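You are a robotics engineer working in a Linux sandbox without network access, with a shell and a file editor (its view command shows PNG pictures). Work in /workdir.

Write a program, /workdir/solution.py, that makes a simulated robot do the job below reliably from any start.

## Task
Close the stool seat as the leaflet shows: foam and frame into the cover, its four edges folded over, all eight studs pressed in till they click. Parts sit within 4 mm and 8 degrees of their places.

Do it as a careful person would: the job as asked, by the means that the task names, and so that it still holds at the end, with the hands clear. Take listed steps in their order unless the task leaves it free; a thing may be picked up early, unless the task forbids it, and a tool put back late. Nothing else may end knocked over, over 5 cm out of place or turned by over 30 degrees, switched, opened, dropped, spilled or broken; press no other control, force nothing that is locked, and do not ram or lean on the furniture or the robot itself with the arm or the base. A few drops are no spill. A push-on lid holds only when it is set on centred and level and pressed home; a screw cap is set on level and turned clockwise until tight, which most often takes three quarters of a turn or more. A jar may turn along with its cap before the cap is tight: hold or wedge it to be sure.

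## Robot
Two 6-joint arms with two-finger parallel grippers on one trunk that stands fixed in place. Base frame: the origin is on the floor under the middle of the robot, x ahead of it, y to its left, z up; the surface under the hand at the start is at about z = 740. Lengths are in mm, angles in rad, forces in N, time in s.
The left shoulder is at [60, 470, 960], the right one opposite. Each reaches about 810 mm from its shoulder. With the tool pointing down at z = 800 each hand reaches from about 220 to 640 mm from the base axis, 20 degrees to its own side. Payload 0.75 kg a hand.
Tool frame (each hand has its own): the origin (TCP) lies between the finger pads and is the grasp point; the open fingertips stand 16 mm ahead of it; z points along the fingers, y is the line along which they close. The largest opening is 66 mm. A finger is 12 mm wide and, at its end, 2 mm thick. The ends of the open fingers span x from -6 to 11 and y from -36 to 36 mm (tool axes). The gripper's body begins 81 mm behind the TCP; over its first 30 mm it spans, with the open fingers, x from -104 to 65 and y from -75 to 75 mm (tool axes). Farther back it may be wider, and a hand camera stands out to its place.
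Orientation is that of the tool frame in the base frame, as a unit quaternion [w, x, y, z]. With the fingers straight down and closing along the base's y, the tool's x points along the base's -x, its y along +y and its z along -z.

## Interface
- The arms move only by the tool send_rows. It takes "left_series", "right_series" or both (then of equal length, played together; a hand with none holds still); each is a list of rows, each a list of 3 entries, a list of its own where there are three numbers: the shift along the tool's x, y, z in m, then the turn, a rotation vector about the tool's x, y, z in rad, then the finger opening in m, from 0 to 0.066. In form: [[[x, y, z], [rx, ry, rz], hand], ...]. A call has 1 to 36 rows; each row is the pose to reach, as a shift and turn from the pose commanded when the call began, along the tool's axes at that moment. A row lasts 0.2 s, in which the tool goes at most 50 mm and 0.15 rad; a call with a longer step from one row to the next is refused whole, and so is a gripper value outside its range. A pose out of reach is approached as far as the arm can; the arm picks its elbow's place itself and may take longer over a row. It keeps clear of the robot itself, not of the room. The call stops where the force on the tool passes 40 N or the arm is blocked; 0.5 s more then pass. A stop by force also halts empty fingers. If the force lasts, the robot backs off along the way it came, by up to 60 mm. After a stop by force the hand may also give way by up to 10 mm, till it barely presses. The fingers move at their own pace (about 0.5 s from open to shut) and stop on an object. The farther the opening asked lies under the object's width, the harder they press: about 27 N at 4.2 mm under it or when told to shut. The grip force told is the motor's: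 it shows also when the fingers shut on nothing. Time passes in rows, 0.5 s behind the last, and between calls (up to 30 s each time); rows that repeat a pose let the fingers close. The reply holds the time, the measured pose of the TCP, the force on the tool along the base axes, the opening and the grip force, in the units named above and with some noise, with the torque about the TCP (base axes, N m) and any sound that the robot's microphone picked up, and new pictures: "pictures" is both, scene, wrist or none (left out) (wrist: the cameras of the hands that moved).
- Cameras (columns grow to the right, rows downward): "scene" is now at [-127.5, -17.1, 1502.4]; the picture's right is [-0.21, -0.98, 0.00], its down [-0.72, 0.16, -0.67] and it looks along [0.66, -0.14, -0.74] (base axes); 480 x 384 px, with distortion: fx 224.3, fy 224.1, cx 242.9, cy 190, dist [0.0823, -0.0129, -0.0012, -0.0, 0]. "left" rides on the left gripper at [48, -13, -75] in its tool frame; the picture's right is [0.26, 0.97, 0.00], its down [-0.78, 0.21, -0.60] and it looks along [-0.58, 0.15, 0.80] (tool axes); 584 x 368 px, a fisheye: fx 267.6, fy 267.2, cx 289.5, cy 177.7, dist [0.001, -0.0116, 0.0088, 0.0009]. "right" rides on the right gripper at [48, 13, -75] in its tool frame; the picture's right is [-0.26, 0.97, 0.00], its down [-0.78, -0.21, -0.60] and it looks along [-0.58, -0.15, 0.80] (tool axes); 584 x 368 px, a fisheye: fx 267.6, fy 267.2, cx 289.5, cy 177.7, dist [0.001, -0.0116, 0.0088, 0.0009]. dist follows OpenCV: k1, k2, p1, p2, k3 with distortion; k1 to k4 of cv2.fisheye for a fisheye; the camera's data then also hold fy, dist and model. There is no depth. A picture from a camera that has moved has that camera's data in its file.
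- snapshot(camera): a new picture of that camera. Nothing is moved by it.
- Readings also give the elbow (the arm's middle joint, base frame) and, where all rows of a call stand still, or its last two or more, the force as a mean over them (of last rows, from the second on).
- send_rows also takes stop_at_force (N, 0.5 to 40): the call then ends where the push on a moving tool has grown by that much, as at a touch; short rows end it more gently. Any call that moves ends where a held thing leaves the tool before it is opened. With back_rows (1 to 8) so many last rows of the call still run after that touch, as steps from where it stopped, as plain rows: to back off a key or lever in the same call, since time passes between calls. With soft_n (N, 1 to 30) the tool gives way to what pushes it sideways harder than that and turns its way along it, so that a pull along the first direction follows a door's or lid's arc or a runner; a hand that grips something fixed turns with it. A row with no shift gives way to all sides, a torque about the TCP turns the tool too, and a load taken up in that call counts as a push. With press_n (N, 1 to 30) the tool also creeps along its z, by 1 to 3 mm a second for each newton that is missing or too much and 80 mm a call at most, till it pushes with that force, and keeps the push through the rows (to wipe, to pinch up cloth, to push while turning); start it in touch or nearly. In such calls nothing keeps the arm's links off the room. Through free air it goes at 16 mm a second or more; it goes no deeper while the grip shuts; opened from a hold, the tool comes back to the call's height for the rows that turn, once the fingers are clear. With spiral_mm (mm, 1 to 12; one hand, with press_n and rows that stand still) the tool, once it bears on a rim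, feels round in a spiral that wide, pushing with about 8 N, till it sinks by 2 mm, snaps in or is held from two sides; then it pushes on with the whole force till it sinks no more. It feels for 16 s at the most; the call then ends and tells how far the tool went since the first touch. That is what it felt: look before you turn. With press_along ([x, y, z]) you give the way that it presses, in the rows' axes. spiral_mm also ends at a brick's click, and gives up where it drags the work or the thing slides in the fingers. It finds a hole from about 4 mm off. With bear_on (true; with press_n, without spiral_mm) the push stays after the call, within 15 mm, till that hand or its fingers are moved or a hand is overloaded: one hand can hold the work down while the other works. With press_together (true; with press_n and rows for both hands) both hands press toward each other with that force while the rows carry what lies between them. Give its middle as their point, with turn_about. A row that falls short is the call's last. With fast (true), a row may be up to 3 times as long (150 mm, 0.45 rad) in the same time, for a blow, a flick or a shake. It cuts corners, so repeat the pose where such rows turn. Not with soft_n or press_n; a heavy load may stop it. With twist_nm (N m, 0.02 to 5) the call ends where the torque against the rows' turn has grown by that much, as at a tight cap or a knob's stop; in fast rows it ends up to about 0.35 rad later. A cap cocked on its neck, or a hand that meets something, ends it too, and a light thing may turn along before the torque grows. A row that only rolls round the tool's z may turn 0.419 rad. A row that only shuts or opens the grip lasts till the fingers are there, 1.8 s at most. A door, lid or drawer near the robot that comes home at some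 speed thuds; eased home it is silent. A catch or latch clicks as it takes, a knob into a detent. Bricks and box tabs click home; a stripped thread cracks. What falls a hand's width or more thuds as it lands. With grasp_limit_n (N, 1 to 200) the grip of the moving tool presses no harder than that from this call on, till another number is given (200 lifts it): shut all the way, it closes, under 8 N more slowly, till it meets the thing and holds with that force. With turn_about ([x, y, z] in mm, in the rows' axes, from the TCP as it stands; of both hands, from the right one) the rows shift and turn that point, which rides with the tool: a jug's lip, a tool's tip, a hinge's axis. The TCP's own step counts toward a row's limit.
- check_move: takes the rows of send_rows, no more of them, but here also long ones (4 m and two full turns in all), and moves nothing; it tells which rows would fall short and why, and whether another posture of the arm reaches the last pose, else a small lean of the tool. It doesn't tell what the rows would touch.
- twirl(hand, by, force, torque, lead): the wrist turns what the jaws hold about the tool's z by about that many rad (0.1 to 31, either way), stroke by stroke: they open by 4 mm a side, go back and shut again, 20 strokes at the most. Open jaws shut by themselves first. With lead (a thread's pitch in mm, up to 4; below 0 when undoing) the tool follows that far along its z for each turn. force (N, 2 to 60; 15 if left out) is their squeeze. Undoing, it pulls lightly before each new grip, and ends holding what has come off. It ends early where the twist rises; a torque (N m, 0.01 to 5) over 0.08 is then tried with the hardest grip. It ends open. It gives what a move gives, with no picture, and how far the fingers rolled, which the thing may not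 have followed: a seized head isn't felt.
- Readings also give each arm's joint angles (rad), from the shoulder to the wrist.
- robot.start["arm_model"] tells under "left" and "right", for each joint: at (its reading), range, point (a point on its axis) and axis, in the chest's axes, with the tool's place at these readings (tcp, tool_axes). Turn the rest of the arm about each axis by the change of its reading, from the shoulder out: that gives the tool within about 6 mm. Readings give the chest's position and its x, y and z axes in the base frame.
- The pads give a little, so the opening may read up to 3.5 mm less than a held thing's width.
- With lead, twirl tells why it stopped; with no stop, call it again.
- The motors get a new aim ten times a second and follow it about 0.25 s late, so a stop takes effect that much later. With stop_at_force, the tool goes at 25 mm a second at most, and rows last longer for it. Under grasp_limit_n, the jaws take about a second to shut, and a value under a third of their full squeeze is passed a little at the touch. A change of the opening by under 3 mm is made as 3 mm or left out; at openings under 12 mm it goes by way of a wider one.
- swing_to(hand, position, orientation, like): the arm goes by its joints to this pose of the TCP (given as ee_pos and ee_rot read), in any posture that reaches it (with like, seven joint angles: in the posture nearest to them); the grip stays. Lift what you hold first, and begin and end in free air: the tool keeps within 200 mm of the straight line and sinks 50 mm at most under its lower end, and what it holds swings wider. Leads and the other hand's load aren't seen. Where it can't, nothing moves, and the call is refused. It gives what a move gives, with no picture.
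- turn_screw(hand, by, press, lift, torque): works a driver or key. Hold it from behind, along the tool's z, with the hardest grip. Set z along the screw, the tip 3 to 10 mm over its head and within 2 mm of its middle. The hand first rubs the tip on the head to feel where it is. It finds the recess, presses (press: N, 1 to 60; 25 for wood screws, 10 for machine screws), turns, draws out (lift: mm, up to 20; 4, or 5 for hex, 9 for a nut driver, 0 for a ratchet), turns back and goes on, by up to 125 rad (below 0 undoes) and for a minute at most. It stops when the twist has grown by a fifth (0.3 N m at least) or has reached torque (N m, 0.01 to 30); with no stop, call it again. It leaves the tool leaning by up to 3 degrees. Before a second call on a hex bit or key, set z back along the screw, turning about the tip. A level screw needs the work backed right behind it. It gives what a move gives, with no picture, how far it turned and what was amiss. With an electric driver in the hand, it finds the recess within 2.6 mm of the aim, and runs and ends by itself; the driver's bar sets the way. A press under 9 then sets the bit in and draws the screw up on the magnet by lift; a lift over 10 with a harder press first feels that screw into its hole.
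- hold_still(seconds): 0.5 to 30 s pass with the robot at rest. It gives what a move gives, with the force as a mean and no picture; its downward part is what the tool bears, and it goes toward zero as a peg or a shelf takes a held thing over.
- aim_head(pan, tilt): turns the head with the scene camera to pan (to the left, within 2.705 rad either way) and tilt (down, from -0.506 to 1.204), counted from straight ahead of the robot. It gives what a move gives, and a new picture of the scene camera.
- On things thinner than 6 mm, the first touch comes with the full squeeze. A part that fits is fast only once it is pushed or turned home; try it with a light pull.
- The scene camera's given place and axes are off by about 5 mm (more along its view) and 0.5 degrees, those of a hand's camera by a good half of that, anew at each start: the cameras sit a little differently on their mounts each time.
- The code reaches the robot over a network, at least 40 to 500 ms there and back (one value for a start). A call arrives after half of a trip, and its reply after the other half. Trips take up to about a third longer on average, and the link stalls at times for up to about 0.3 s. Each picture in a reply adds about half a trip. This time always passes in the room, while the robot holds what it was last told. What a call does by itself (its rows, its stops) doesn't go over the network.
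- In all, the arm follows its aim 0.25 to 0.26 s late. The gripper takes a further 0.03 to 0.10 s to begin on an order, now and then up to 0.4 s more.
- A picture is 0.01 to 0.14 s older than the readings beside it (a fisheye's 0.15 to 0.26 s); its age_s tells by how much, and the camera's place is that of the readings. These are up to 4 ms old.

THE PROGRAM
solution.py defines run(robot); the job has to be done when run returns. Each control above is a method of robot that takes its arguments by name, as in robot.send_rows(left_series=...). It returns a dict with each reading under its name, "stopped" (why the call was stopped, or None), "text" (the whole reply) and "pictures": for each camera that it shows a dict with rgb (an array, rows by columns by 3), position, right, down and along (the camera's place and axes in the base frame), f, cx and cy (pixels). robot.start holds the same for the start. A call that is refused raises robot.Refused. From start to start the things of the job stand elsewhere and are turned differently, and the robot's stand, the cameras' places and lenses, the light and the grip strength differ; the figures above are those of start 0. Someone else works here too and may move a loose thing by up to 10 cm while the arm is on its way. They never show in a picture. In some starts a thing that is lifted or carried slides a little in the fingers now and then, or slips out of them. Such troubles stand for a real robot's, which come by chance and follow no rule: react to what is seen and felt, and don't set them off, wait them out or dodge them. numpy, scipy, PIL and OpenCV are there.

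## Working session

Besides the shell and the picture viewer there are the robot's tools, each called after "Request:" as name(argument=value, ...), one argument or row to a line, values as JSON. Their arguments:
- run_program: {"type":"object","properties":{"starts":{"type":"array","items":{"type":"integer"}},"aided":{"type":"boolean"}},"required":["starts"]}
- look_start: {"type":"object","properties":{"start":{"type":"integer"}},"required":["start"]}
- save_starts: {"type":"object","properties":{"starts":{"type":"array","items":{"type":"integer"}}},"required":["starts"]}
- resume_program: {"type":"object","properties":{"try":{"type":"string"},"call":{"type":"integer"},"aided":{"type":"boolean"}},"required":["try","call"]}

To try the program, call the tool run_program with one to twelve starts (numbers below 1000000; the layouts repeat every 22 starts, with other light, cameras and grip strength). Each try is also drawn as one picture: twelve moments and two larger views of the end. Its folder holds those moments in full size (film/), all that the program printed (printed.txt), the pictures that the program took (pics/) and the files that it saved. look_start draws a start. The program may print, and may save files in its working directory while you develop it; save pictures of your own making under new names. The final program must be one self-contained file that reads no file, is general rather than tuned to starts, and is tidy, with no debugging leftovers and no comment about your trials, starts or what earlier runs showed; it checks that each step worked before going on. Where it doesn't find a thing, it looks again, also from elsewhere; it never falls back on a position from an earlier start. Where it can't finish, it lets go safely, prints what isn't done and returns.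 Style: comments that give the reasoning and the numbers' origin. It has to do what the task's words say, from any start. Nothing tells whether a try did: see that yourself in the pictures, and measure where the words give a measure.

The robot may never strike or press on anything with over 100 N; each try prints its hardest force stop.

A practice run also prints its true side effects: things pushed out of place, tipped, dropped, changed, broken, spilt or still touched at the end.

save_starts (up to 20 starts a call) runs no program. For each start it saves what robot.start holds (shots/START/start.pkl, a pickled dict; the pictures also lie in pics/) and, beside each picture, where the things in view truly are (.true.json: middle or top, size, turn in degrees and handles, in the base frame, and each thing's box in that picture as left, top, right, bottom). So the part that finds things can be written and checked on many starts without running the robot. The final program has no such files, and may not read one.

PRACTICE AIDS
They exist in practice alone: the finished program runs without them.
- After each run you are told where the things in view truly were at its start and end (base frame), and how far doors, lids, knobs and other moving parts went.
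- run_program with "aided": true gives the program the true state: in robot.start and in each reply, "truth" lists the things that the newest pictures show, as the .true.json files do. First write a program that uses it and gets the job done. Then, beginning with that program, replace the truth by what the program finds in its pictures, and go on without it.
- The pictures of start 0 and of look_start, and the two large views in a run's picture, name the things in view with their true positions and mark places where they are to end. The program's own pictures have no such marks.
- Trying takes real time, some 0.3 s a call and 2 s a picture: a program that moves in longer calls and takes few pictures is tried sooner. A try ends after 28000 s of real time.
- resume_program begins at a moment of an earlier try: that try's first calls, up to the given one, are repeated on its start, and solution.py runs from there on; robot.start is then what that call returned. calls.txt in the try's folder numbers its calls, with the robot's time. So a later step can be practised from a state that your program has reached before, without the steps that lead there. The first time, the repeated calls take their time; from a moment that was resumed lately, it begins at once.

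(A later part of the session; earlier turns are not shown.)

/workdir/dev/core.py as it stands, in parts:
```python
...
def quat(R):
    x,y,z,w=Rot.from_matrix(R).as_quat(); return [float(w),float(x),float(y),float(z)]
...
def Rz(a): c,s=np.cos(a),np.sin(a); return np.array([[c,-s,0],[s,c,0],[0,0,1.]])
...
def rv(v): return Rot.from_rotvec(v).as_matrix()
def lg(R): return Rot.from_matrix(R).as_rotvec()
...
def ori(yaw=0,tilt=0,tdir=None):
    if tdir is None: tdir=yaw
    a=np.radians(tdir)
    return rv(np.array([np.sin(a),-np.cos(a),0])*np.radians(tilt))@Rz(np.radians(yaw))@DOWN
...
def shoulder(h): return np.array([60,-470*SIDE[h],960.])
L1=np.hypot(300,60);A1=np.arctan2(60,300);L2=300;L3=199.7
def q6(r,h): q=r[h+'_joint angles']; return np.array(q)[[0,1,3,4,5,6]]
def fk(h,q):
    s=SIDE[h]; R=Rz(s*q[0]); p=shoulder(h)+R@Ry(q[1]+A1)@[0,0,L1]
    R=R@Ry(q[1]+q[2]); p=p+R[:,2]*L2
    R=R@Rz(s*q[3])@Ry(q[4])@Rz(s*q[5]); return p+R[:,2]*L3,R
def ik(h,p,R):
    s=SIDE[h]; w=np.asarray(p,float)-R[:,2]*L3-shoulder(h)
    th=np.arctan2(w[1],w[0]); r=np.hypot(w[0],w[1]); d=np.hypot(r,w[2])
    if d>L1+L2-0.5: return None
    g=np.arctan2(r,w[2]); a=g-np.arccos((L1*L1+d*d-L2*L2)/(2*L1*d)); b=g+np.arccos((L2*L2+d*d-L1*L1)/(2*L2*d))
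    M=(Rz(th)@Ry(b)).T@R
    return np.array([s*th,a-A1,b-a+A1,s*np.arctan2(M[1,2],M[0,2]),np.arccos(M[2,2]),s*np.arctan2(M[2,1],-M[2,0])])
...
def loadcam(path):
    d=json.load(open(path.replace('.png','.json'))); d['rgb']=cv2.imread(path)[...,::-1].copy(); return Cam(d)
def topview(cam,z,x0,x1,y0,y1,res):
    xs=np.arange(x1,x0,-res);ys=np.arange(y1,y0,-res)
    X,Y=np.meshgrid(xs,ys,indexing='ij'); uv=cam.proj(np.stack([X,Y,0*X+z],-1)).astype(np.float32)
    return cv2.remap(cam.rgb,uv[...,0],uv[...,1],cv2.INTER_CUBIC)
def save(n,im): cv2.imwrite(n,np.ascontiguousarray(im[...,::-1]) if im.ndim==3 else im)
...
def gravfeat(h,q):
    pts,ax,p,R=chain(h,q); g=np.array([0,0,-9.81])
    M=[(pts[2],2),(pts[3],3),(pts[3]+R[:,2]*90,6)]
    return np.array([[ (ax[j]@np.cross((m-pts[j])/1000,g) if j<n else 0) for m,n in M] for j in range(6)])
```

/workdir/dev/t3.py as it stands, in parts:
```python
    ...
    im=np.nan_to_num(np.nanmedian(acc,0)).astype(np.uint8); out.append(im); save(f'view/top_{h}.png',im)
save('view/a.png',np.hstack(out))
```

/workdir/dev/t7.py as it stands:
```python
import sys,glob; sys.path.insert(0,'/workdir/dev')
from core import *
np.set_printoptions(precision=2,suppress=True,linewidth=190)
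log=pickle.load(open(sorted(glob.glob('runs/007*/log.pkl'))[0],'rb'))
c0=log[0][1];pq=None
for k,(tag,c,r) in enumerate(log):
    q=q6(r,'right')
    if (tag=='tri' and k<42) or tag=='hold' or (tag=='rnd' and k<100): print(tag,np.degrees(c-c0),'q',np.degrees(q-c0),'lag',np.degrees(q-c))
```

```bash
cd /workdir; python3 dev/t7.py
```

```text
tri [0. 0. 0. 0. 0. 0.] q [-0.    0.33  0.53  0.04  0.17 -0.17] lag [-0.    0.33  0.53  0.04  0.17 -0.17]
tri [0.12 0.3  0.15 0.12 0.12 0.15] q [-0.    0.33  0.53  0.04  0.05 -0.17] lag [-0.12  0.03  0.38 -0.08 -0.07 -0.32]
tri [0.24 0.6  0.3  0.24 0.24 0.3 ] q [0.17 0.91 0.53 0.04 0.28 0.23] lag [-0.07  0.31  0.23 -0.2   0.04 -0.07]
tri [0.36 0.9  0.45 0.36 0.36 0.45] q [0.17 1.02 0.53 0.27 0.28 0.23] lag [-0.19  0.12  0.08 -0.09 -0.08 -0.22]
tri [0.48 1.2  0.6  0.48 0.48 0.6 ] q [0.28 1.54 0.59 0.44 0.34 0.23] lag [-0.2   0.34 -0.01 -0.04 -0.14 -0.37]
tri [0.6  1.5  0.75 0.6  0.6  0.75] q [0.28 1.82 0.59 0.73 0.46 0.23] lag [-0.32  0.32 -0.16  0.13 -0.14 -0.52]
tri [0.72 1.8  0.9  0.72 0.72 0.9 ] q [0.45 2.11 0.7  0.96 0.57 0.34] lag [-0.27  0.31 -0.2   0.24 -0.15 -0.56]
tri [0.84 2.1  1.05 0.84 0.84 1.05] q [0.68 2.51 0.7  0.84 0.97 0.63] lag [-0.16  0.41 -0.35  0.    0.13 -0.42]
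tri [0.96 2.4  1.2  0.96 0.96 1.2 ] q [0.8  2.85 0.88 1.07 1.03 1.03] lag [-0.16  0.45 -0.32  0.11  0.07 -0.17]
tri [1.08 2.7  1.35 1.08 1.08 1.35] q [0.86 2.91 0.99 1.07 1.14 1.15] lag [-0.22  0.21 -0.36 -0.01  0.06 -0.2 ]
tri [1.2 3.  1.5 1.2 1.2 1.5] q [0.86 3.26 1.22 1.25 1.14 1.15] lag [-0.34  0.26 -0.28  0.05 -0.06 -0.35]
tri [1.08 2.7  1.35 1.08 1.08 1.35] q [0.97 3.31 1.22 0.96 1.26 1.43] lag [-0.11  0.61 -0.13 -0.12  0.18  0.08]
tri [0.96 2.4  1.2  0.96 0.96 1.2 ] q [0.97 3.31 1.51 0.84 0.97 1.43] lag [ 0.01  0.91  0.31 -0.12  0.01  0.23]
tri [0.84 2.1  1.05 0.84 0.84 1.05] q [0.97 3.31 1.22 0.84 1.37 1.43] lag [0.13 1.21 0.17 0.   0.53 0.38]
tri [0.72 1.8  0.9  0.72 0.72 0.9 ] q [0.8  3.31 1.1  0.84 1.03 0.74] lag [ 0.08  1.51  0.2   0.12  0.31 -0.16]
tri [0.6  1.5  0.75 0.6  0.6  0.75] q [0.8  3.31 1.1  0.44 1.03 0.74] lag [ 0.2   1.81  0.35 -0.16  0.43 -0.01]
tri [0.48 1.2  0.6  0.48 0.48 0.6 ] q [0.68 3.26 0.99 0.44 1.03 0.63] lag [ 0.2   2.06  0.39 -0.04  0.55  0.03]
tri [0.36 0.9  0.45 0.36 0.36 0.45] q [0.28 3.26 0.82 0.67 0.86 0.11] lag [-0.08  2.36  0.37  0.31  0.5  -0.34]
tri [0.24 0.6  0.3  0.24 0.24 0.3 ] q [0.28 3.26 0.7  0.56 0.69 0.11] lag [ 0.04  2.66  0.4   0.32  0.45 -0.19]
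tri [0.12 0.3  0.15 0.12 0.12 0.15] q [0.28 2.91 0.7  0.04 0.34 0.11] lag [ 0.16  2.61  0.55 -0.08  0.22 -0.04]
tri [0. 0. 0. 0. 0. 0.] q [ 0.05  2.63  0.42 -0.01  0.34  0.06] lag [ 0.05  2.63  0.42 -0.01  0.34  0.06]
tri [-0.12 -0.3  -0.15 -0.12 -0.12 -0.15] q [ 0.05  2.34  0.3  -0.24  0.34  0.06] lag [ 0.17  2.64  0.45 -0.12  0.46  0.21]
tri [-0.24 -0.6  -0.3  -0.24 -0.24 -0.3 ] q [-0.12  1.94  0.13 -0.36  0.28 -0.06] lag [ 0.12  2.54  0.43 -0.12  0.52  0.24]
tri [-0.36 -0.9  -0.45 -0.36 -0.36 -0.45] q [-0.23  1.71  0.02 -0.36  0.28 -0.17] lag [0.13 2.61 0.47 0.   0.64 0.28]
tri [-0.48 -1.2  -0.6  -0.48 -0.48 -0.6 ] q [-0.52  1.31 -0.21 -0.36 -0.35 -0.97] lag [-0.04  2.51  0.39  0.12  0.13 -0.37]
tri [-0.6  -1.5  -0.75 -0.6  -0.6  -0.75] q [-0.52  1.02 -0.21 -0.42 -0.52 -0.97] lag [ 0.08  2.52  0.54  0.18  0.08 -0.22]
tri [-0.72 -1.8  -0.9  -0.72 -0.72 -0.9 ] q [-0.75  0.85 -0.27 -0.42 -0.52 -1.26] lag [-0.03  2.65  0.63  0.3   0.2  -0.36]
tri [-0.84 -2.1  -1.05 -0.84 -0.84 -1.05] q [-0.81  0.45 -0.39 -0.82 -0.75 -1.26] lag [ 0.03  2.55  0.66  0.02  0.09 -0.21]
tri [-0.96 -2.4  -1.2  -0.96 -0.96 -1.2 ] q [-0.81  0.33 -0.67 -0.82 -0.75 -1.38] lag [ 0.15  2.73  0.53  0.14  0.21 -0.18]
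tri [-1.08 -2.7  -1.35 -1.08 -1.08 -1.35] q [-0.92  0.05 -1.02 -0.82 -0.75 -1.49] lag [ 0.16  2.75  0.33  0.26  0.33 -0.14]
tri [-1.2 -3.  -1.5 -1.2 -1.2 -1.5] q [-1.15 -0.35 -1.02 -0.82 -0.75 -1.78] lag [ 0.05  2.65  0.48  0.38  0.45 -0.28]
tri [-1.08 -2.7  -1.35 -1.08 -1.08 -1.35] q [-1.15 -0.35 -1.02 -0.82 -1.03 -1.78] lag [-0.07  2.35  0.33  0.26  0.05 -0.43]
tri [-0.96 -2.4  -1.2  -0.96 -0.96 -1.2 ] q [-0.75 -0.35 -1.07 -1.22 -1.03 -0.69] lag [ 0.21  2.05  0.13 -0.26 -0.07  0.51]
tri [-0.84 -2.1  -1.05 -0.84 -0.84 -1.05] q [-0.75 -0.47 -1.02 -0.93 -1.03 -0.69] lag [ 0.09  1.63  0.03 -0.09 -0.19  0.36]
tri [-0.72 -1.8  -0.9  -0.72 -0.72 -0.9 ] q [-0.75 -0.47 -1.02 -0.76 -0.75 -0.69] lag [-0.03  1.33 -0.12 -0.04 -0.03  0.21]
tri [-0.6  -1.5  -0.75 -0.6  -0.6  -0.75] q [-0.63 -0.47 -0.9  -0.76 -0.52 -0.57] lag [-0.03  1.03 -0.15 -0.16  0.08  0.18]
tri [-0.48 -1.2  -0.6  -0.48 -0.48 -0.6 ] q [-0.63 -0.47 -0.79 -0.53 -0.46 -0.57] lag [-0.15  0.73 -0.19 -0.05  0.02  0.03]
tri [-0.36 -0.9  -0.45 -0.36 -0.36 -0.45] q [-0.35 -0.47 -0.67 -0.65 -0.35 -0.17] lag [ 0.01  0.43 -0.22 -0.29  0.01  0.28]
tri [-0.24 -0.6  -0.3  -0.24 -0.24 -0.3 ] q [-0.23 -0.3  -0.39 -0.42 -0.35 -0.17] lag [ 0.01  0.3  -0.09 -0.18 -0.11  0.13]
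tri [-0.12 -0.3  -0.15 -0.12 -0.12 -0.15] q [-0.23 -0.18 -0.21 -0.24 -0.35 -0.17] lag [-0.11  0.12 -0.06 -0.12 -0.23 -0.02]
tri [ 0.  0.  0. -0.  0. -0.] q [-0.12  0.33  0.02 -0.13 -0.06 -0.06] lag [-0.12  0.33  0.02 -0.13 -0.06 -0.06]
hold [ 0.  0.  0. -0.  0. -0.] q [-0.23  0.62 -0.1   0.16 -0.06 -0.29] lag [-0.23  0.62 -0.1   0.16 -0.06 -0.29]
rnd [ 0.33 -1.38 -1.38 -1.16  0.75  1.24] q [-0.    0.62 -1.02 -0.76  0.86  0.74] lag [-0.33  2.    0.36  0.4   0.11 -0.49]
rnd [ 0.26  1.38  0.13  1.04  0.76 -1.49] q [ 0.05  1.71  0.02  0.84  0.74 -1.26] lag [-0.2   0.33 -0.12 -0.2  -0.02  0.23]
rnd [ 0.86 -2.8   0.69 -0.78  0.87  0.12] q [ 0.57 -0.18  0.7  -0.53  0.74 -0.29] lag [-0.29  2.62  0.01  0.25 -0.13 -0.41]
rnd [-0.48 -0.46 -1.42 -0.9   0.41  0.44] q [-0.52 -0.3  -0.61 -0.76  0.46  0.11] lag [-0.04  0.17  0.8   0.14  0.05 -0.33]
rnd [ 0.28 -0.7   1.49  1.15  0.45  0.45] q [-0.   -0.07  1.28  1.07  0.34  0.11] lag [-0.28  0.63 -0.22 -0.08 -0.1  -0.34]
rnd [ 0.45 -0.67 -1.09  0.53  0.06 -0.57] q [ 0.05 -0.07 -0.5   0.73  0.34 -0.75] lag [-0.4   0.6   0.59  0.2   0.28 -0.18]
rnd [-0.03  2.34  1.3  -0.34  0.17 -0.53] q [-0.    2.63  1.22 -0.42  0.17 -0.86] lag [ 0.03  0.29 -0.08 -0.07 -0.   -0.33]
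rnd [ 0.23 -0.97 -0.33  0.94 -0.65  0.37] q [-0.12  1.82  0.19  0.73 -0.35  0.11] lag [-0.34  2.8   0.51 -0.21  0.31 -0.26]
rnd [-1.    2.    0.86 -0.63  0.9  -1.32] q [-0.75  2.63  0.42 -0.53  0.57 -0.97] lag [ 0.25  0.63 -0.44  0.1  -0.33  0.35]
rnd [-0.39 -2.1  -0.15  0.71 -0.65 -1.34] q [-0.35  0.73  0.42  0.44 -0.52 -1.38] lag [ 0.05  2.83  0.57 -0.27  0.13 -0.03]
rnd [-0.23 -1.81 -1.23  0.19 -0.48  0.52] q [-0.23  0.73 -0.5   0.27 -0.52  0.34] lag [-0.    2.54  0.73  0.08 -0.03 -0.17]
rnd [-0.72  2.65 -0.4  -0.95  0.31  1.28] q [-0.63  2.91 -0.5  -0.76  0.05  1.03] lag [ 0.09  0.26 -0.1   0.19 -0.25 -0.25]
rnd [-0.14  2.73 -0.   -0.18  0.29  1.49] q [-0.41  3.26 -0.21 -0.24  0.17  1.43] lag [-0.26  0.53 -0.21 -0.06 -0.12 -0.05]
rnd [ 1.08 -0.24  0.77 -0.01  0.07  0.86] q [ 0.8   2.74  0.19 -0.01  0.17  0.86] lag [-0.28  2.98 -0.59 -0.01  0.1   0.  ]
rnd [-0.2   1.41  0.63  1.04 -0.92  0.69] q [-0.12  2.63  0.59  0.84 -0.86  0.52] lag [ 0.09  1.22 -0.04 -0.19  0.06 -0.17]
rnd [ 1.03  2.81 -1.46  0.87  1.15  1.37] q [ 0.86  3.14 -0.61  0.84  0.69  1.26] lag [-0.17  0.33  0.84 -0.03 -0.47 -0.11]
```

```bash
cd /workdir; cat runs/007*/calls.txt | sed -n '124,130p'; head -c 600 runs/007*/printed.txt; cat > dev/t8.py <<'E'
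import sys,glob; sys.path.insert(0,'/workdir/dev')
from core import *
out=[]
for s in (14,1,11,17):
    c=loadcam(f'shots/{s}/pics/000_scene.png'); im=topview(c,740,100,1000,-800,650,2.0)
    for x in range(100,1000,100): cv2.line(im,(0,int((1000-x)/2)),(725,int((1000-x)/2)),(255,255,0),1); cv2.putText(im,str(x),(0,int((1000-x)/2)),0,0.4,(255,0,0))
    for y in range(-800,650,100): cv2.line(im,(int((650-y)/2),0),(int((650-y)/2),450),(255,255,0),1); cv2.putText(im,str(y),(int((650-y)/2),12),0,0.4,(255,0,0))
    out.append(im)
save('view/a.png',np.vstack([np.hstack(out[:2]),np.hstack(out[2:])]))
E
python3 dev/t8.py
cat > solution.py <<'E'
import sys; sys.path.insert(0,'/workdir/dev')
from core import *
np.set_printoptions(precision=2,suppress=True,linewidth=190)
def run(robot):
    h='right'; log=[]
    st={}
    def sw(p,R):
        q=ik(h,p,R); r=robot.swing_to(hand=h,position=[float(v) for v in p],orientation=quat(R),like=[float(v) for v in np.insert(q,2,0)]); st['c']=q
    def go(c,g=0.0,n=1,tag='',**k):
        p0,R0=fk(h,st['c']); rows=[]
        for i in range(1,n+1):
            p,R=fk(h,st['c']+(c-st['c'])*i/n); rows.append([(R0.T@(p-p0)/1000).tolist(),lg(R0.T@R).tolist(),g])
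        r=robot.send_rows(right_series=rows,**k); st['c']=c.copy(); r.pop('truth',0); log.append((tag,c.copy(),r))
        print(tag,np.array(r['right_ee_pos'])-P0,np.degrees(q6(r,h)-c0),np.degrees(q6(r,h)-c),file=f); return r
    f=open('out.txt','w')
    P0=np.array([420,-150,950.]);R0=ori(40,15)
    sw(P0,R0); c0=st['c'].copy()
    for k in range(4): go(c0,tag='zero')
    for k in range(1,15): go(c0+np.radians([.05*k,0,0,0,0,0]),tag='j1')
    for k in range(1,12): go(c0+np.radians([.7,0,0,0,0.1*k,0]),tag='j5')
    sw(P0,R0); go(c0,tag='zero')
    for k in range(1,15): go(ik(h,P0+[0,0,-0.5*k],R0),tag='dz')
    for k in range(1,15): go(ik(h,P0+[0.5*k,0,-7],R0),tag='dx')
    sw([350,-350,900],ori(0,0)); print(robot.send_rows(right_series=[[[0,0,0],[0,0,0],0]])['text'])
    P0=np.array([335,-445,800.])
    for z in list(range(800,735,-5))+list(range(735,791,5)):
        r=go(ik(h,[335,-445,z],ori(0,0)),tag='press %d'%z,n=4 if z==800 else 1); print('    F',r['right_force'],r['stopped'],file=f)
    f.close()
E
```

```text
124 153.8 s send_rows
125 155.1 s send_rows
126 157.2 s swing_to
127 158.7 s swing_to
128 159.7 s send_rows
129 160.8 s send_rows
130 161.8 s send_rows
800 [453.2, -564.4, 831.9] [1.6, -0.2, 3.8] [-0.19 -7.67  5.94  0.17  1.69 -0.59] None
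795 [453.1, -564.2, 826.7] [2.1, -1.1, 4.4] [-0.19 -7.75  6.22  0.17  1.44 -0.59] None
790 [452.8, -564.3, 821.8] [3.2, -0.3, 3.6] [-0.19 -7.79  6.35  0.17  1.35 -0.59] None
785 [453.1, -564.4, 817.2] [2.3, 0.2, 5.1] [-0.19 -7.78  6.38  0.17  1.36 -0.59] None
780 [453.3, -564.7, 812.4] [1.1, -0.8, 4.4] [-0.19 -7.83  6.37  0.17  1.32 -0.59] None
775 [453.8, -564.7, 806.8] [2.5, -1.0, 3.8] [-0.19 -7.67  6.43  0.17  1.15 -0.59] None
770 [454.2, -564.7, 801.6] [1.1, -0.8, 4.6] [-0.19 -7.62  6.39  0.17  1.14 -0.5
```

View /workdir/view/a.png

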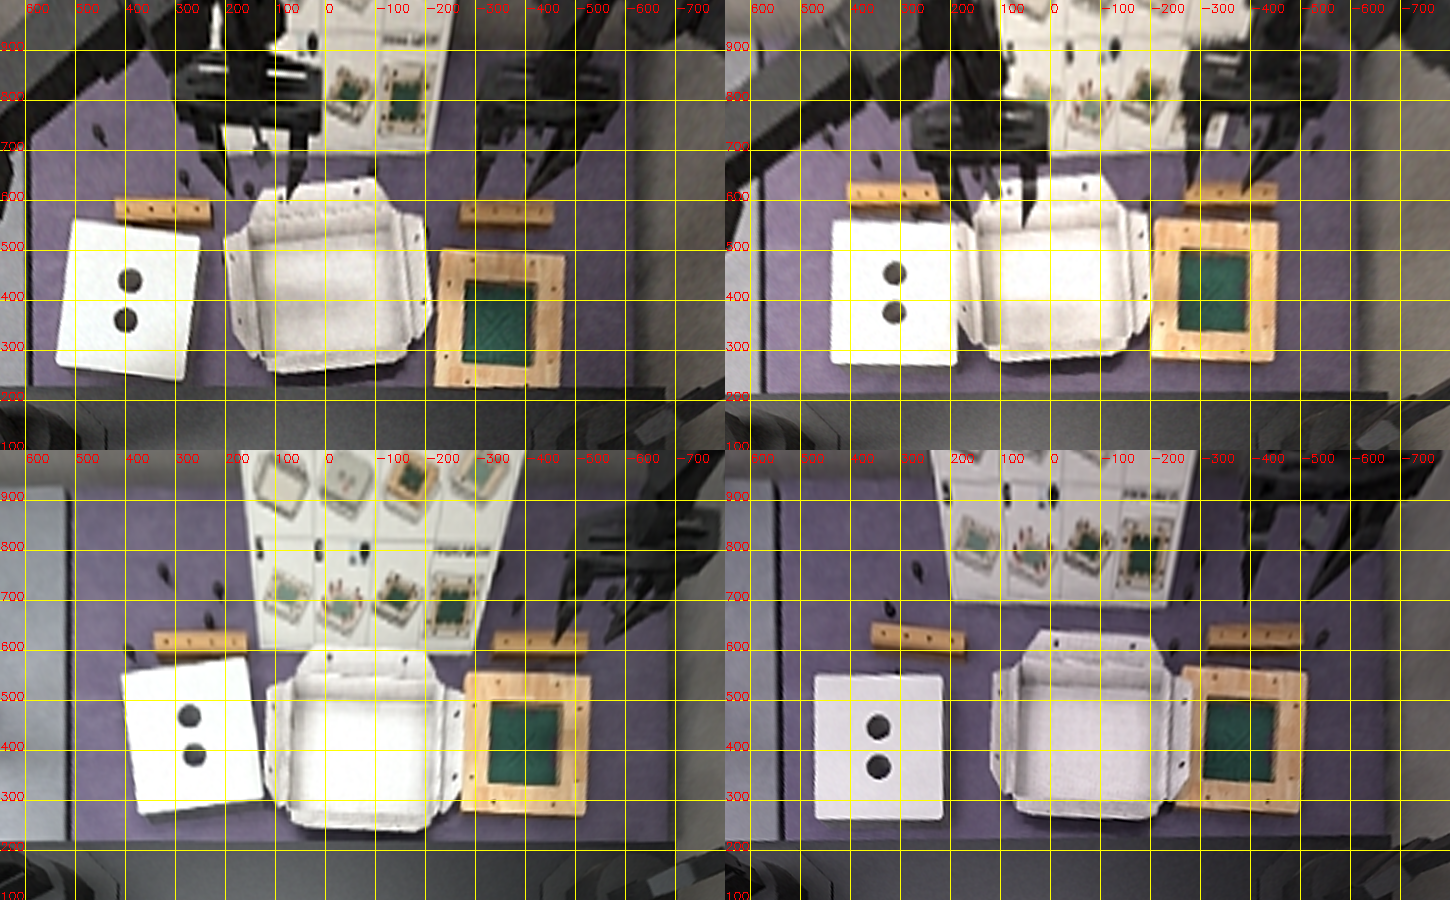

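Request:
run_program(
  starts=[14],
  aided=true,
)

```text
start 14: the program ran to its end; ended at 92 s after 87 calls; force stops 4, the hardest at 48 N; side effects: none; picture: runs/008_start14/film.png
truly, at the start (base frame, mm): sewn seat cover middle [389.0, -16.0, 764.0], turned -84.0 degrees; cored foam cushion middle [362.0, 359.0, 760.0], turned -7.0 degrees; webbed stool frame middle [335.0, -348.0, 750.0], turned -3.0 degrees; seat stud middle [588.0, 136.0, 754.0], turned -154.0 degrees; seat stud middle [610.0, 261.0, 754.0], turned 48.0 degrees; seat stud middle [505.0, -201.0, 754.0], turned -27.0 degrees; seat stud middle [699.0, -370.0, 754.0], turned -91.0 degrees; right cover edge middle [407.0, -175.0, 790.0], turned to 132.0 degrees (shut 0.0, open 140.0); left cover edge middle [371.0, 144.0, 790.0], turned to 132.0 degrees (shut 0.0, open 140.0); front cover edge middle [244.0, -32.0, 790.0], turned to 132.0 degrees (shut 0.0, open 140.0); back cover edge middle [533.0, 1.0, 790.0], turned to 132.0 degrees (shut 0.0, open 140.0); stud block middle [546.0, -360.0, 752.0], turned -90.0 degrees; stud block middle [546.0, 300.0, 752.0], turned -90.0 degrees
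truly, at the end (base frame, mm): sewn seat cover middle [389.0, -16.0, 764.0], turned -84.0 degrees; cored foam cushion middle [362.0, 359.0, 760.0], turned -7.0 degrees; webbed stool frame middle [336.0, -348.0, 750.0], turned -3.0 degrees; seat stud middle [588.0, 136.0, 754.0], turned -154.0 degrees; seat stud middle [610.0, 261.0, 754.0], turned 48.0 degrees; seat stud middle [505.0, -201.0, 754.0], turned -27.0 degrees; seat stud middle [628.0, -102.0, 754.0], turned -109.0 degrees; left cover edge middle [371.0, 144.0, 790.0], turned to 132.0 degrees (shut 0.0, open 140.0); stud block middle [546.0, -360.0, 752.0], turned -90.0 degrees; front cover edge middle [244.0, -32.0, 790.0], turned to 132.0 degrees (shut 0.0, open 140.0); right cover edge middle [407.0, -175.0, 790.0], turned to 132.0 degrees (shut 0.0, open 140.0); back cover edge middle [533.0, 1.0, 790.0], turned to 132.0 degrees (shut 0.0, open 140.0); stud block middle [546.0, 300.0, 752.0], turned -90.0 degrees
truly, parts that move: right cover edge turns from 0 (shut) to 140 (open) degrees: 132 at the start, 132 to 132 on the way, 132 at the end; left cover edge turns from 0 (shut) to 140 (open) degrees: 132 at the start, 132 to 132 on the way, 132 at the end; front cover edge turns from 0 (shut) to 140 (open) degrees: 132 at the start, 132 to 132 on the way, 132 at the end; back cover edge turns from 0 (shut) to 140 (open) degrees: 132 at the start, 132 to 132 on the way, 132 at the end
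time_s: 63.9
left_ee_pos: [346.3, 72.2, 1012.9]
left_ee_rot: [-0.004, 0.001, 1.0, 0.007]
left_force: [-0.5, -0.1, -0.1]
left_mean force: [-0.22, -0.34, -0.19]
left_wrist_torque: [-0.01, 0.0, -0.01]
left_finger_gap: 66.0
left_grasp_force: 0.0
left_joint angles: [0.948, 0.49, 0.0, 1.028, 0.0, 1.641, 0.944]
left_elbow: [173.0, 312.9, 1196.9]
right_ee_pos: [348.8, -350.1, 890.3]
right_ee_rot: [-0.013, -0.003, 1.0, -0.005]
right_force: [8.0, 3.3, -4.2]
right_mean force: [7.97, 3.62, -3.71]
right_wrist_torque: [0.18, -0.26, 0.02]
right_finger_gap: 0.0
right_grasp_force: 26.5
right_joint angles: [0.394, 0.033, 0.0, 2.129, 0.0, 1.007, 0.387]
right_elbow: [124.0, -443.1, 1258.1]
right joints allow a turn about the tool's z of: [2.618, -3.316]
chest position: [0.0, 0.0, 960.0]
chest axes: [[1.0, 0.0, 0.0], [0.0, 1.0, 0.0], [0.0, 0.0, 1.0]]
head pan, tilt: [-0.093, 0.932]
```

```bash
cd /workdir; cat runs/008*/out.txt | tr -s ' ' | sed ':a;N;$!ba;s/\n F/ F/g'
```

```text
zero [-2.8 -2.8 -6.2] [-0. 0.33 0.59 0.04 0.17 -0.17] [-0. 0.33 0.59 0.04 0.17 -0.17]
zero [-2.6 -2.6 -6.1] [-0. 0.33 0.53 0.04 0.17 -0.17] [-0. 0.33 0.53 0.04 0.17 -0.17]
zero [-2.5 -2.5 -6.1] [-0. 0.33 0.53 0.04 0.17 -0.17] [-0. 0.33 0.53 0.04 0.17 -0.17]
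zero [-2.4 -2.4 -6. ] [-0. 0.33 0.53 0.16 0.17 -0.17] [-0. 0.33 0.53 0.16 0.17 -0.17]
j1 [-2.3 -2.3 -6. ] [-0. 0.33 0.53 0.16 0.17 -0.17] [-0.05 0.33 0.53 0.16 0.17 -0.17]
j1 [-2.4 -2.2 -5.9] [-0. 0.33 0.42 0.16 0.17 -0.17] [-0.1 0.33 0.42 0.16 0.17 -0.17]
j1 [-2.3 -2.1 -5.9] [-0. 0.45 0.42 0.16 0.17 -0.17] [-0.15 0.45 0.42 0.16 0.17 -0.17]
j1 [-2.2 -2. -5.9] [-0. 0.45 0.42 0.16 0.17 -0.17] [-0.2 0.45 0.42 0.16 0.17 -0.17]
j1 [-2.5 -1.6 -5.7] [-0. 0.45 0.3 0.16 0.17 -0.06] [-0.25 0.45 0.3 0.16 0.17 -0.06]
j1 [-2.5 -1.4 -5.7] [ 0.05 0.45 0.3 0.16 0.17 -0.06] [-0.25 0.45 0.3 0.16 0.17 -0.06]
j1 [-2.6 -1. -4.8] [ 0.05 0.45 0.13 0.16 0.46 -0.29] [-0.3 0.45 0.13 0.16 0.46 -0.29]
j1 [-2.5 -0.7 -4.6] [ 0.05 0.51 0.02 0.16 0.46 -0.29] [-0.35 0.51 0.02 0.16 0.46 -0.29]
j1 [-2.5 -0.6 -4.6] [ 0.05 0.51 0.02 0.16 0.46 -0.29] [-0.4 0.51 0.02 0.16 0.46 -0.29]
j1 [-3.5 0.7 -4.8] [ 0.28 0.51 0.02 0.16 0.46 -0.29] [-0.22 0.51 0.02 0.16 0.46 -0.29]
j1 [-3.7 0.8 -4.9] [ 0.4 0.51 0.02 0.16 0.46 -0.29] [-0.15 0.51 0.02 0.16 0.46 -0.29]
j1 [-3.8 1.1 -4.9] [ 0.4 0.51 0.02 0.16 0.46 -0.29] [-0.2 0.51 0.02 0.16 0.46 -0.29]
j1 [-4.1 1.6 -4.9] [ 0.45 0.51 0.02 0.16 0.46 -0.17] [-0.2 0.51 0.02 0.16 0.46 -0.17]
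j1 [-4.4 1.9 -5. ] [ 0.45 0.51 0.02 0.16 0.57 -0.17] [-0.25 0.51 0.02 0.16 0.57 -0.17]
j5 [-4.4 2. -5. ] [ 0.45 0.51 0.02 0.16 0.57 -0.17] [-0.25 0.51 0.02 0.16 0.47 -0.17]
j5 [-5.1 2.7 -5.2] [0.68 0.62 0.02 0.04 0.46 0.06] [-0.02 0.62 0.02 0.04 0.26 0.06]
j5 [-5.1 2.7 -5.4] [0.68 0.62 0.02 0.04 0.46 0.06] [-0.02 0.62 0.02 0.04 0.16 0.06]
j5 [-5.2 2.7 -5.6] [0.68 0.62 0.02 0.04 0.46 0.06] [-0.02 0.62 0.02 0.04 0.06 0.06]
j5 [-5.4 2.6 -5.7] [0.68 0.62 0.02 0.04 0.46 0.06] [-0.02 0.62 0.02 0.04 -0.04 0.06]
j5 [-5.8 2.3 -6.2] [0.68 0.62 0.13 0.04 0.46 0.06] [-0.02 0.62 0.13 0.04 -0.14 0.06]
j5 [-6. 2.2 -6.5] [0.68 0.62 0.13 0.04 0.46 0.06] [-0.02 0.62 0.13 0.04 -0.24 0.06]
j5 [-6.1 2.1 -6.7] [0.68 0.62 0.19 0.04 0.46 0.06] [-0.02 0.62 0.19 0.04 -0.34 0.06]
j5 [-6.2 1.9 -6.9] [0.68 0.62 0.19 0.04 0.46 0.06] [-0.02 0.62 0.19 0.04 -0.44 0.06]
j5 [-6.4 0.8 -7.1] [ 0.68 0.62 0.19 -0.36 0.86 0.23] [-0.02 0.62 0.19 -0.36 -0.14 0.23]
j5 [-8.1 0.5 -7.7] [ 0.8 0.62 0.19 -0.24 1.26 0.23] [ 0.1 0.62 0.19 -0.24 0.16 0.23]
zero [-2.7 -0.8 -7. ] [ 0.28 0.62 0.19 -0.24 0.34 0.06] [ 0.28 0.62 0.19 -0.24 0.34 0.06]
dz [-2.2 -0.7 -7. ] [ 0.17 0.73 0.19 -0.24 0.17 0.06] [ 0.17 0.71 0.13 -0.24 0.26 0.06]
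dz [-2.2 -0.8 -7.2] [ 0.17 0.73 0.19 -0.24 0.17 0.06] [ 0.17 0.68 0.07 -0.24 0.34 0.06]
dz [-2. -0.7 -7.2] [ 0.17 0.73 0.19 -0.24 0.05 0.06] [ 0.17 0.65 0.01 -0.24 0.31 0.05]
dz [-1.8 -0.6 -7.4] [ 0.17 0.73 0.19 -0.24 -0.06 0.11] [ 0.17 0.62 -0.04 -0.24 0.28 0.11]
dz [-1.8 -0.6 -7.5] [ 0.17 0.73 0.3 -0.24 -0.06 0.11] [ 0.17 0.59 0.01 -0.24 0.37 0.11]
dz [-1.8 -0.6 -7.6] [ 0.17 0.73 0.3 -0.24 -0.06 0.11] [ 0.17 0.57 -0.04 -0.24 0.46 0.11]
dz [-1.8 -0.6 -7.9] [ 0.17 0.73 0.3 -0.24 -0.06 0.11] [ 0.17 0.54 -0.1 -0.24 0.54 0.11]
dz [-1.8 -0.7 -8. ] [ 0.17 0.73 0.3 -0.24 -0.12 0.11] [ 0.17 0.51 -0.16 -0.24 0.57 0.11]
dz [-1.4 -0.3 -8. ] [ 0.17 0.73 0.3 -0.24 -0.23 0.11] [ 0.17 0.48 -0.21 -0.24 0.54 0.11]
dz [-0.8 -0.2 -8.5] [ 0.17 0.85 0.42 -0.24 -0.52 0.11] [ 0.17 0.56 -0.16 -0.24 0.34 0.1 ]
dz [-0.9 -0.4 -8.9] [ 0.17 0.85 0.53 -0.24 -0.52 0.11] [ 0.17 0.54 -0.1 -0.24 0.43 0.1 ]
dz [-1. -0.3 -9.5] [ 0.17 0.85 0.59 -0.24 -0.75 0.11] [ 0.17 0.51 -0.1 -0.24 0.28 0.1 ]
dz [ -1. -0.4 -10. ] [ 0.17 0.85 0.7 -0.24 -0.86 0.11] [ 0.17 0.48 -0.04 -0.24 0.25 0.1 ]
dz [ -1.3 -0.5 -10.4] [ 0.17 0.85 0.7 -0.24 -0.86 0.11] [ 0.17 0.45 -0.09 -0.24 0.34 0.1 ]
dx [ -1.3 -0.6 -10.7] [ 0.17 0.85 0.7 -0.24 -0.86 0.11] [ 0.21 0.38 0.01 -0.25 0.3 0.15]
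dx [ -1.3 -0.6 -10.8] [ 0.05 0.85 0.7 -0.24 -0.92 0.11] [ 0.14 0.31 0.11 -0.26 0.21 0.2 ]
dx [ -0.4 -1.3 -10.8] [ 0.05 0.91 0.7 -0.24 -0.92 0.06] [ 0.19 0.3 0.21 -0.28 0.18 0.2 ]
dx [ -0.3 -1.3 -10.9] [-0. 0.91 0.7 -0.24 -0.92 0.06] [ 0.17 0.23 0.31 -0.29 0.14 0.25]
dx [ -0.1 -1.2 -11.8] [-0. 1.02 0.7 -0.24 -0.92 0.06] [ 0.22 0.28 0.42 -0.31 0.11 0.3 ]
dx [ 0.1 -1.2 -11.7] [-0. 1.02 0.7 -0.24 -0.92 -0.06] [ 0.26 0.21 0.52 -0.32 0.08 0.23]
dx [ 1.2 -1.7 -11.8] [-0.12 1.14 0.53 -0.24 -0.86 -0.17] [ 0.19 0.26 0.45 -0.33 0.1 0.17]
dx [ 1.9 -2.1 -13. ] [-0.23 1.31 0.42 -0.24 -0.86 -0.29] [ 0.12 0.36 0.44 -0.35 0.06 0.1 ]
dx [ 2.4 -1.7 -13. ] [-0.23 1.42 0.3 -0.24 -0.86 -0.29] [ 0.16 0.41 0.43 -0.36 0.03 0.15]
dx [ 2.6 -1.5 -12.9] [-0.23 1.42 0.19 -0.24 -0.86 -0.29] [ 0.21 0.34 0.42 -0.37 -0.01 0.2 ]
dx [ 2.7 -1.4 -12.7] [-0.23 1.54 0.19 -0.24 -0.86 -0.29] [ 0.25 0.39 0.52 -0.39 -0.04 0.25]
dx [ 4.2 -0.7 -12.9] [-0.35 1.71 -0.21 -0.24 -0.75 -0.34] [ 0.18 0.49 0.22 -0.4 0.04 0.24]
dx [ 4.5 -0.6 -12.7] [-0.35 1.71 -0.27 -0.24 -0.75 -0.34] [ 0.22 0.42 0.27 -0.42 0. 0.29]
dx [ 4.6 -0.5 -12.4] [-0.35 1.82 -0.27 -0.24 -0.63 -0.34] [ 0.27 0.47 0.37 -0.43 0.08 0.34]
press 800 [2.1 2.7 2. ] [-36.04 -7.57 45.39 0.39 -22.75 3.72] [ 0.59 -0. -0.7 -0.17 0.79 0.59] F [1.1, -0.4, 3.9] None
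press 795 [ 0.9 1.9 -4.3] [-36.21 -6.54 45.79 0.39 -24.12 3.61] [ 0.42 0.08 -0.45 -0.17 0.51 0.48] F [1.6, 0.3, 5.5] None
press 790 [ 0.6 1.3 -8.5] [-36.33 -5.68 45.91 0.39 -25.16 3.55] [ 0.31 -0.03 -0.45 -0.17 0.56 0.42] F [1.8, 0.5, 5.3] None
press 785 [ 0. 1.2 -15.2] [-36.33 -4.48 46.08 0.39 -26.42 3.55] [ 0.31 0.2 -0.39 -0.17 0.39 0.42] F [0.5, 0.3, 4.4] None
press 780 [ 0.7 0.7 -19.5] [-36.44 -3.56 46.2 0.39 -27.56 3.32] [ 0.19 0.12 -0.36 -0.17 0.31 0.19] F [2.9, 0.2, 5.2] None
press 775 [ 0.9 0. -23.9] [-36.5 -2.65 46.31 0.39 -28.42 3.27] [ 0.13 0.04 -0.31 -0.17 0.52 0.13] F [1.1, 0.2, 8.0] None
press 770 [ 1.1 -0.2 -24.2] [-36.62 -2.65 46.43 0.39 -28.82 3.27] [ 0.02 -0.98 -0.24 -0.17 1.18 0.13] F [-5.0, -1.0, 30.2] None
press 765 [ 0.9 0. -23.9] [-36.5 -2.76 46.48 0.16 -28.82 3.44] [ 0.13 -2.11 -0.21 -0.4 2.23 0.31] F [-2.2, 0.8, 3.2] stopped in row 1 (right hand): the force on the tool passed its limit at 48 N (the readings are from after the stop); the commanded pose is now the measured one
press 760 [ 1.2 0.2 -24. ] [-36.5 -2.76 46.43 0.16 -28.94 3.44] [ 0.13 -3.15 -0.28 -0.4 3.16 0.31] F [-8.3, -0.4, 17.8] None
press 755 [ 1.2 0.2 -23.9] [-36.44 -2.76 46.43 0.16 -28.82 3.44] [ 0.19 -4.19 -0.27 -0.4 4.31 0.31] F [-3.2, -0.6, 6.4] stopped in row 1 (right hand): the force on the tool passed its limit at 40 N (the readings are from after the stop); the commanded pose is now the measured one
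press 750 [ 2.5 0.4 -24.1] [-36.33 -2.76 46.43 -0.13 -29.34 3.95] [ 0.31 -5.24 -0.24 -0.69 4.81 0.82] F [-4.6, -0.1, 18.6] None
press 745 [ 2.6 0.5 -24. ] [-36.21 -2.87 46.6 -0.53 -29.62 4.41] [ 0.42 -6.41 -0.02 -1.09 5.54 1.28] F [0.8, 0.1, 10.5] stopped in row 1 (right hand): the force on the tool passed its limit at 41 N (the readings are from after the stop); the commanded pose is now the measured one
press 740 [ 2.7 0.5 -24.1] [-36.21 -2.87 46.71 -0.65 -29.85 4.53] [ 0.42 -7.48 0.17 -1.2 6.3 1.39] F [-6.9, 1.0, 23.0] None
press 735 [ 2.6 0.6 -23.9] [-36.16 -2.99 46.83 -0.65 -29.97 4.53] [ 0.48 -8.67 0.37 -1.2 7.17 1.39] F [-2.4, -0.3, 4.4] stopped in row 1 (right hand): the force on the tool passed its limit at 48 N (the readings are from after the stop); the commanded pose is now the measured one
press 740 [ 1. 0.3 -23.7] [-36.16 -2.99 46.71 -0.65 -29.34 4.53] [ 0.48 -7.59 0.17 -1.2 6.82 1.39] F [-0.2, 0.9, -5.1] None
press 745 [ -0.8 0. -20.9] [-36.16 -3.56 46.71 -0.65 -28.25 4.53] [ 0.48 -7.1 0.1 -1.2 6.91 1.39] F [2.8, 1.0, -9.0] None
press 750 [ -1.7 0. -16.5] [-36.16 -4.48 46.71 -0.65 -27.16 4.53] [ 0.48 -6.96 0.05 -1.2 6.99 1.39] F [1.3, 0.1, -8.5] None
press 755 [ -2.4 0. -11.1] [-36.16 -5.57 46.71 -0.65 -25.96 4.53] [ 0.48 -7. 0.02 -1.2 7.17 1.39] F [0.5, -0.6, -8.3] None
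press 760 [-2.5 -0.1 -5.8] [-36.16 -6.54 46.6 -0.65 -24.75 4.41] [ 0.48 -6.93 -0.11 -1.2 7.34 1.28] F [-0.9, 0.4, -7.7] None
press 765 [-2.4 -0.2 -1.2] [-36.16 -7.46 46.43 -0.53 -23.55 4.41] [ 0.48 -6.81 -0.27 -1.09 7.5 1.28] F [-0.8, 0.4, -8.7] None
press 770 [-2.3 -0.4 5. ] [-36.21 -8.66 46.2 -0.53 -22.35 4.24] [ 0.42 -6.99 -0.47 -1.09 7.66 1.11] F [-1.0, 0.4, -7.5] None
press 775 [-2.7 -0.4 9.3] [-36.21 -9.46 46.08 -0.53 -21.32 4.24] [ 0.42 -6.78 -0.54 -1.09 7.63 1.11] F [0.4, 0.2, -8.1] None
press 780 [-1.9 -0.4 14.1] [-36.16 -10.27 45.68 -0.53 -20.23 4.24] [ 0.48 -6.58 -0.87 -1.09 7.65 1.11] F [-1.6, -0.6, -8.1] None
press 785 [-2.3 -0.1 19. ] [-36.16 -11.18 45.62 -0.53 -19.14 4.24] [ 0.48 -6.51 -0.84 -1.09 7.66 1.11] F [-0.1, 0.5, -9.1] None
press 790 [-2.6 -0.3 24.1] [-36.16 -12.16 45.39 -0.42 -18.05 4.24] [ 0.48 -6.5 -0.97 -0.97 7.67 1.11] F [-0.8, -0.1, -8.1] None
```

```bash
cd /workdir; cat > dev/t9.py <<'E'
import sys,glob; sys.path.insert(0,'/workdir/dev')
from fit import *
import core
np.set_printoptions(precision=2,suppress=True,linewidth=170)
logs=[r for s in (3,7) for r in pickle.load(open(f'runs/006_start{s}/log.pkl','rb'))]
def res(x):
    core.L1,core.A1,core.L2,core.L3=x[:4]
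    out=[]
    for r in logs:
        h=r['h'];p,R=fk(h,q6(r,h)); out.append(p+R[:,0]*x[4]+R[:,1]*x[5]-r[h+'_ee_pos'])
    return np.ravel(out)
s=least_squares(res,[305.9,.197,300,199.7,0,0]); print(list(s.x),s.fun.std()); res(s.x)
core.L1,core.A1,core.L2,core.L3=np.hypot(300,59.55),np.arctan2(59.55,300),300,199.7
D=pickle.load(open('dev/cal.pkl','rb'))
for (s,h),L in D.items():
  for d in L: d['q0']=ik(h,d['tp'],d['tR']); d['g']=gravfeat(h,d['q0'])[:,2]
  for mode in ('const','flex','flex+lash'):
    pc=np.mean([d['tR'].T@(d['p0']-d['tp']) for d in L],0); Rc=Rot.from_matrix([d['tR'].T@d['R0'] for d in L]).mean().as_matrix()
    def err(x):
        out=[]
        for d in L:
            R0=d['R0']@Rc.T; q=ik(h,d['p0']-R0@pc,R0)
            dq=x[:6].copy()
            if 'flex' in mode: dq[1:5]+=x[15:19]*d['g'][1:5]
            if 'lash' in mode: dq+=x[19:25]*np.tanh((q-d['qc']-np.radians([0,1,.25,0,0,0]))/.003)
            p,R=fk(h,q+dq); cp=p+R@(pc+x[6:9]); cR=R@rv(x[9:12])@Rc
            W=Rz(x[14]); c0=np.array([*d['pose'][:2],750])
            # error as the shift of the object's centre in the camera frame, and the turn
            e=cR.T@(c0+[x[12],x[13],0]-cp)-d['R'].T@(c0-d['p'])
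            out.append(np.r_[e,np.degrees(lg(cR.T@W@d['R']))])
        return np.array(out)
    sg=np.r_[[.05]*6,[4]*3,[.006]*3,.3,.3,.005,[.003,.003,.02,.02],[.005]*6]
    x=least_squares(lambda x:np.r_[(err(x)/[.3,.3,.5,.1,.1,.1]).ravel(),x/sg],np.zeros(25),loss='cauchy',x_scale=sg).x
    e=err(x); ok=np.abs(e[:,3:]).max(1)<2
    print(s,h,mode,'rms',np.sqrt((e[ok]**2).mean(0)),'off',np.degrees(x[:6]),'cam',x[6:9],np.degrees(x[9:12]),'flex',np.degrees(x[15:19]),'lash',np.degrees(x[19:]))
E
python3 dev/t9.py
```

```text
[np.float64(305.83105718604753), np.float64(0.195705497383251), np.float64(300.08862165490973), np.float64(199.69989836334898), np.float64(-0.10157198486325436), np.float64(0.001369144509681111)] 0.2848243874960291
3 right const rms [0.23 0.29 0.32 0.19 0.16 0.07] off [ 1.08  0.07 -0.31 -2.28 -0.07  3.79] cam [-4.91 -1.18  3.99] [ 0.54 -0.34  0.02] flex [0. 0. 0. 0.] lash [0. 0. 0. 0. 0. 0.]
3 right flex rms [0.26 0.26 0.26 0.19 0.16 0.07] off [ 1.05  0.14 -0.31 -2.28 -0.07  3.73] cam [-5.06 -1.14  4.04] [ 0.56 -0.32  0.02] flex [-0.   -0.03 -0.16  0.05] lash [0. 0. 0. 0. 0. 0.]
3 right flex+lash rms [0.26 0.29 0.28 0.18 0.14 0.06] off [ 1.08  0.09 -0.23 -2.3  -0.    3.73] cam [-5.02 -1.2   4.34] [ 0.55 -0.32  0.02] flex [ 0.01 -0.07 -0.05  0.19] lash [-0.02  0.02  0.01 -0.01 -0.01 -0.06]
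3 left const rms [0.46 0.54 0.4  0.17 0.13 0.08] off [ 1.17  0.41 -0.44 -2.82 -1.12 -0.72] cam [ 0.31  0.21 -3.61] [-0.29  0.06  0.01] flex [0. 0. 0. 0.] lash [0. 0. 0. 0. 0. 0.]
3 left flex rms [0.45 0.39 0.34 0.1  0.1  0.06] off [ 1.32 -0.05 -0.35 -2.76 -0.98 -0.86] cam [ 0.12  0.22 -2.51] [-0.34  0.14  0.01] flex [0.03 0.05 0.99 0.22] lash [0. 0. 0. 0. 0. 0.]
3 left flex+lash rms [0.49 0.38 0.36 0.09 0.09 0.06] off [ 1.36 -0.21 -0.16 -2.74 -0.96 -0.8 ] cam [ 0.12  0.13 -2.13] [-0.32  0.11  0.01] flex [0.04 0.01 0.86 0.2 ] lash [-0.03 -0.01  0.02  0.04  0.03 -0.04]
7 right const rms [0.26 0.23 0.46 0.14 0.21 0.09] off [ 0.2  -0.4   0.39 -0.28  0.03  1.42] cam [4.33 1.33 2.58] [-0.01  0.27  0.01] flex [0. 0. 0. 0.] lash [0. 0. 0. 0. 0. 0.]
7 right flex rms [0.31 0.21 0.32 0.13 0.22 0.09] off [ 0.18 -0.27  0.48 -0.3   0.01  1.39] cam [4.28 1.27 2.46] [-0.02  0.26  0.01] flex [ 0.01 -0.08 -0.3   0.03] lash [0. 0. 0. 0. 0. 0.]
7 right flex+lash rms [0.33 0.21 0.32 0.13 0.21 0.09] off [ 0.18 -0.22  0.55 -0.31  0.    1.41] cam [4.31 1.29 2.41] [-0.02  0.25  0.01] flex [-0.   -0.11 -0.28  0.04] lash [-0.02  0.03  0.01  0.    0.01 -0.03]
7 left const rms [0.17 0.35 0.21 0.08 0.1  0.05] off [-1.49 -0.29  0.46  3.27  1.7   0.7 ] cam [ 2.03 -2.17  0.95] [ 0.15 -0.24 -0.  ] flex [0. 0. 0. 0.] lash [0. 0. 0. 0. 0. 0.]
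7 left flex rms [0.26 0.25 0.16 0.04 0.05 0.05] off [-1.52 -0.08  0.56  3.27  1.54  0.71] cam [ 1.96 -2.18  0.19] [ 0.17 -0.22 -0.  ] flex [-0.02 -0.04 -0.68 -0.21] lash [0. 0. 0. 0. 0. 0.]
7 left flex+lash rms [0.27 0.22 0.17 0.04 0.05 0.05] off [-1.52 -0.09  0.62  3.27  1.52  0.69] cam [ 1.95 -2.17  0.08] [ 0.17 -0.22 -0.  ] flex [-0.01 -0.06 -0.62 -0.18] lash [ 0.01  0.01  0.   -0.02 -0.01 -0.  ]
```

```bash
cd /workdir; sed -i 's/L1=np.hypot(300,60);A1=np.arctan2(60,300)/L1=np.hypot(300,59.55);A1=np.arctan2(59.55,300)/' dev/core.py; cat > dev/t10.py <<'E'
import sys,glob; sys.path.insert(0,'/workdir/dev')
from fit import *
log=pickle.load(open('runs/006_start7/log.pkl','rb'))
out=[]
G=[r for r in log if r['tag']=='gap' and r['h']=='right']
for r in (G[0],G[3]):
    im=r['pictures']['right']['rgb'][80:260,120:470]; print(r['right_finger_gap'])
    out.append(cv2.resize((255*(im/255)**0.55).astype(np.uint8),None,fx=2.4,fy=2.4,interpolation=cv2.INTER_CUBIC))
C=[r['pictures']['right']['rgb'] for r in log if r['tag']=='sewn seat cover' and r['h']=='right']
b=np.hstack([cv2.resize(c,(840,529),interpolation=cv2.INTER_CUBIC) for c in (C[0],C[3])])
save('view/a.png',np.vstack([np.hstack(out),b]))
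E
python3 dev/t10.py
```

```text
65.9
19.8
```

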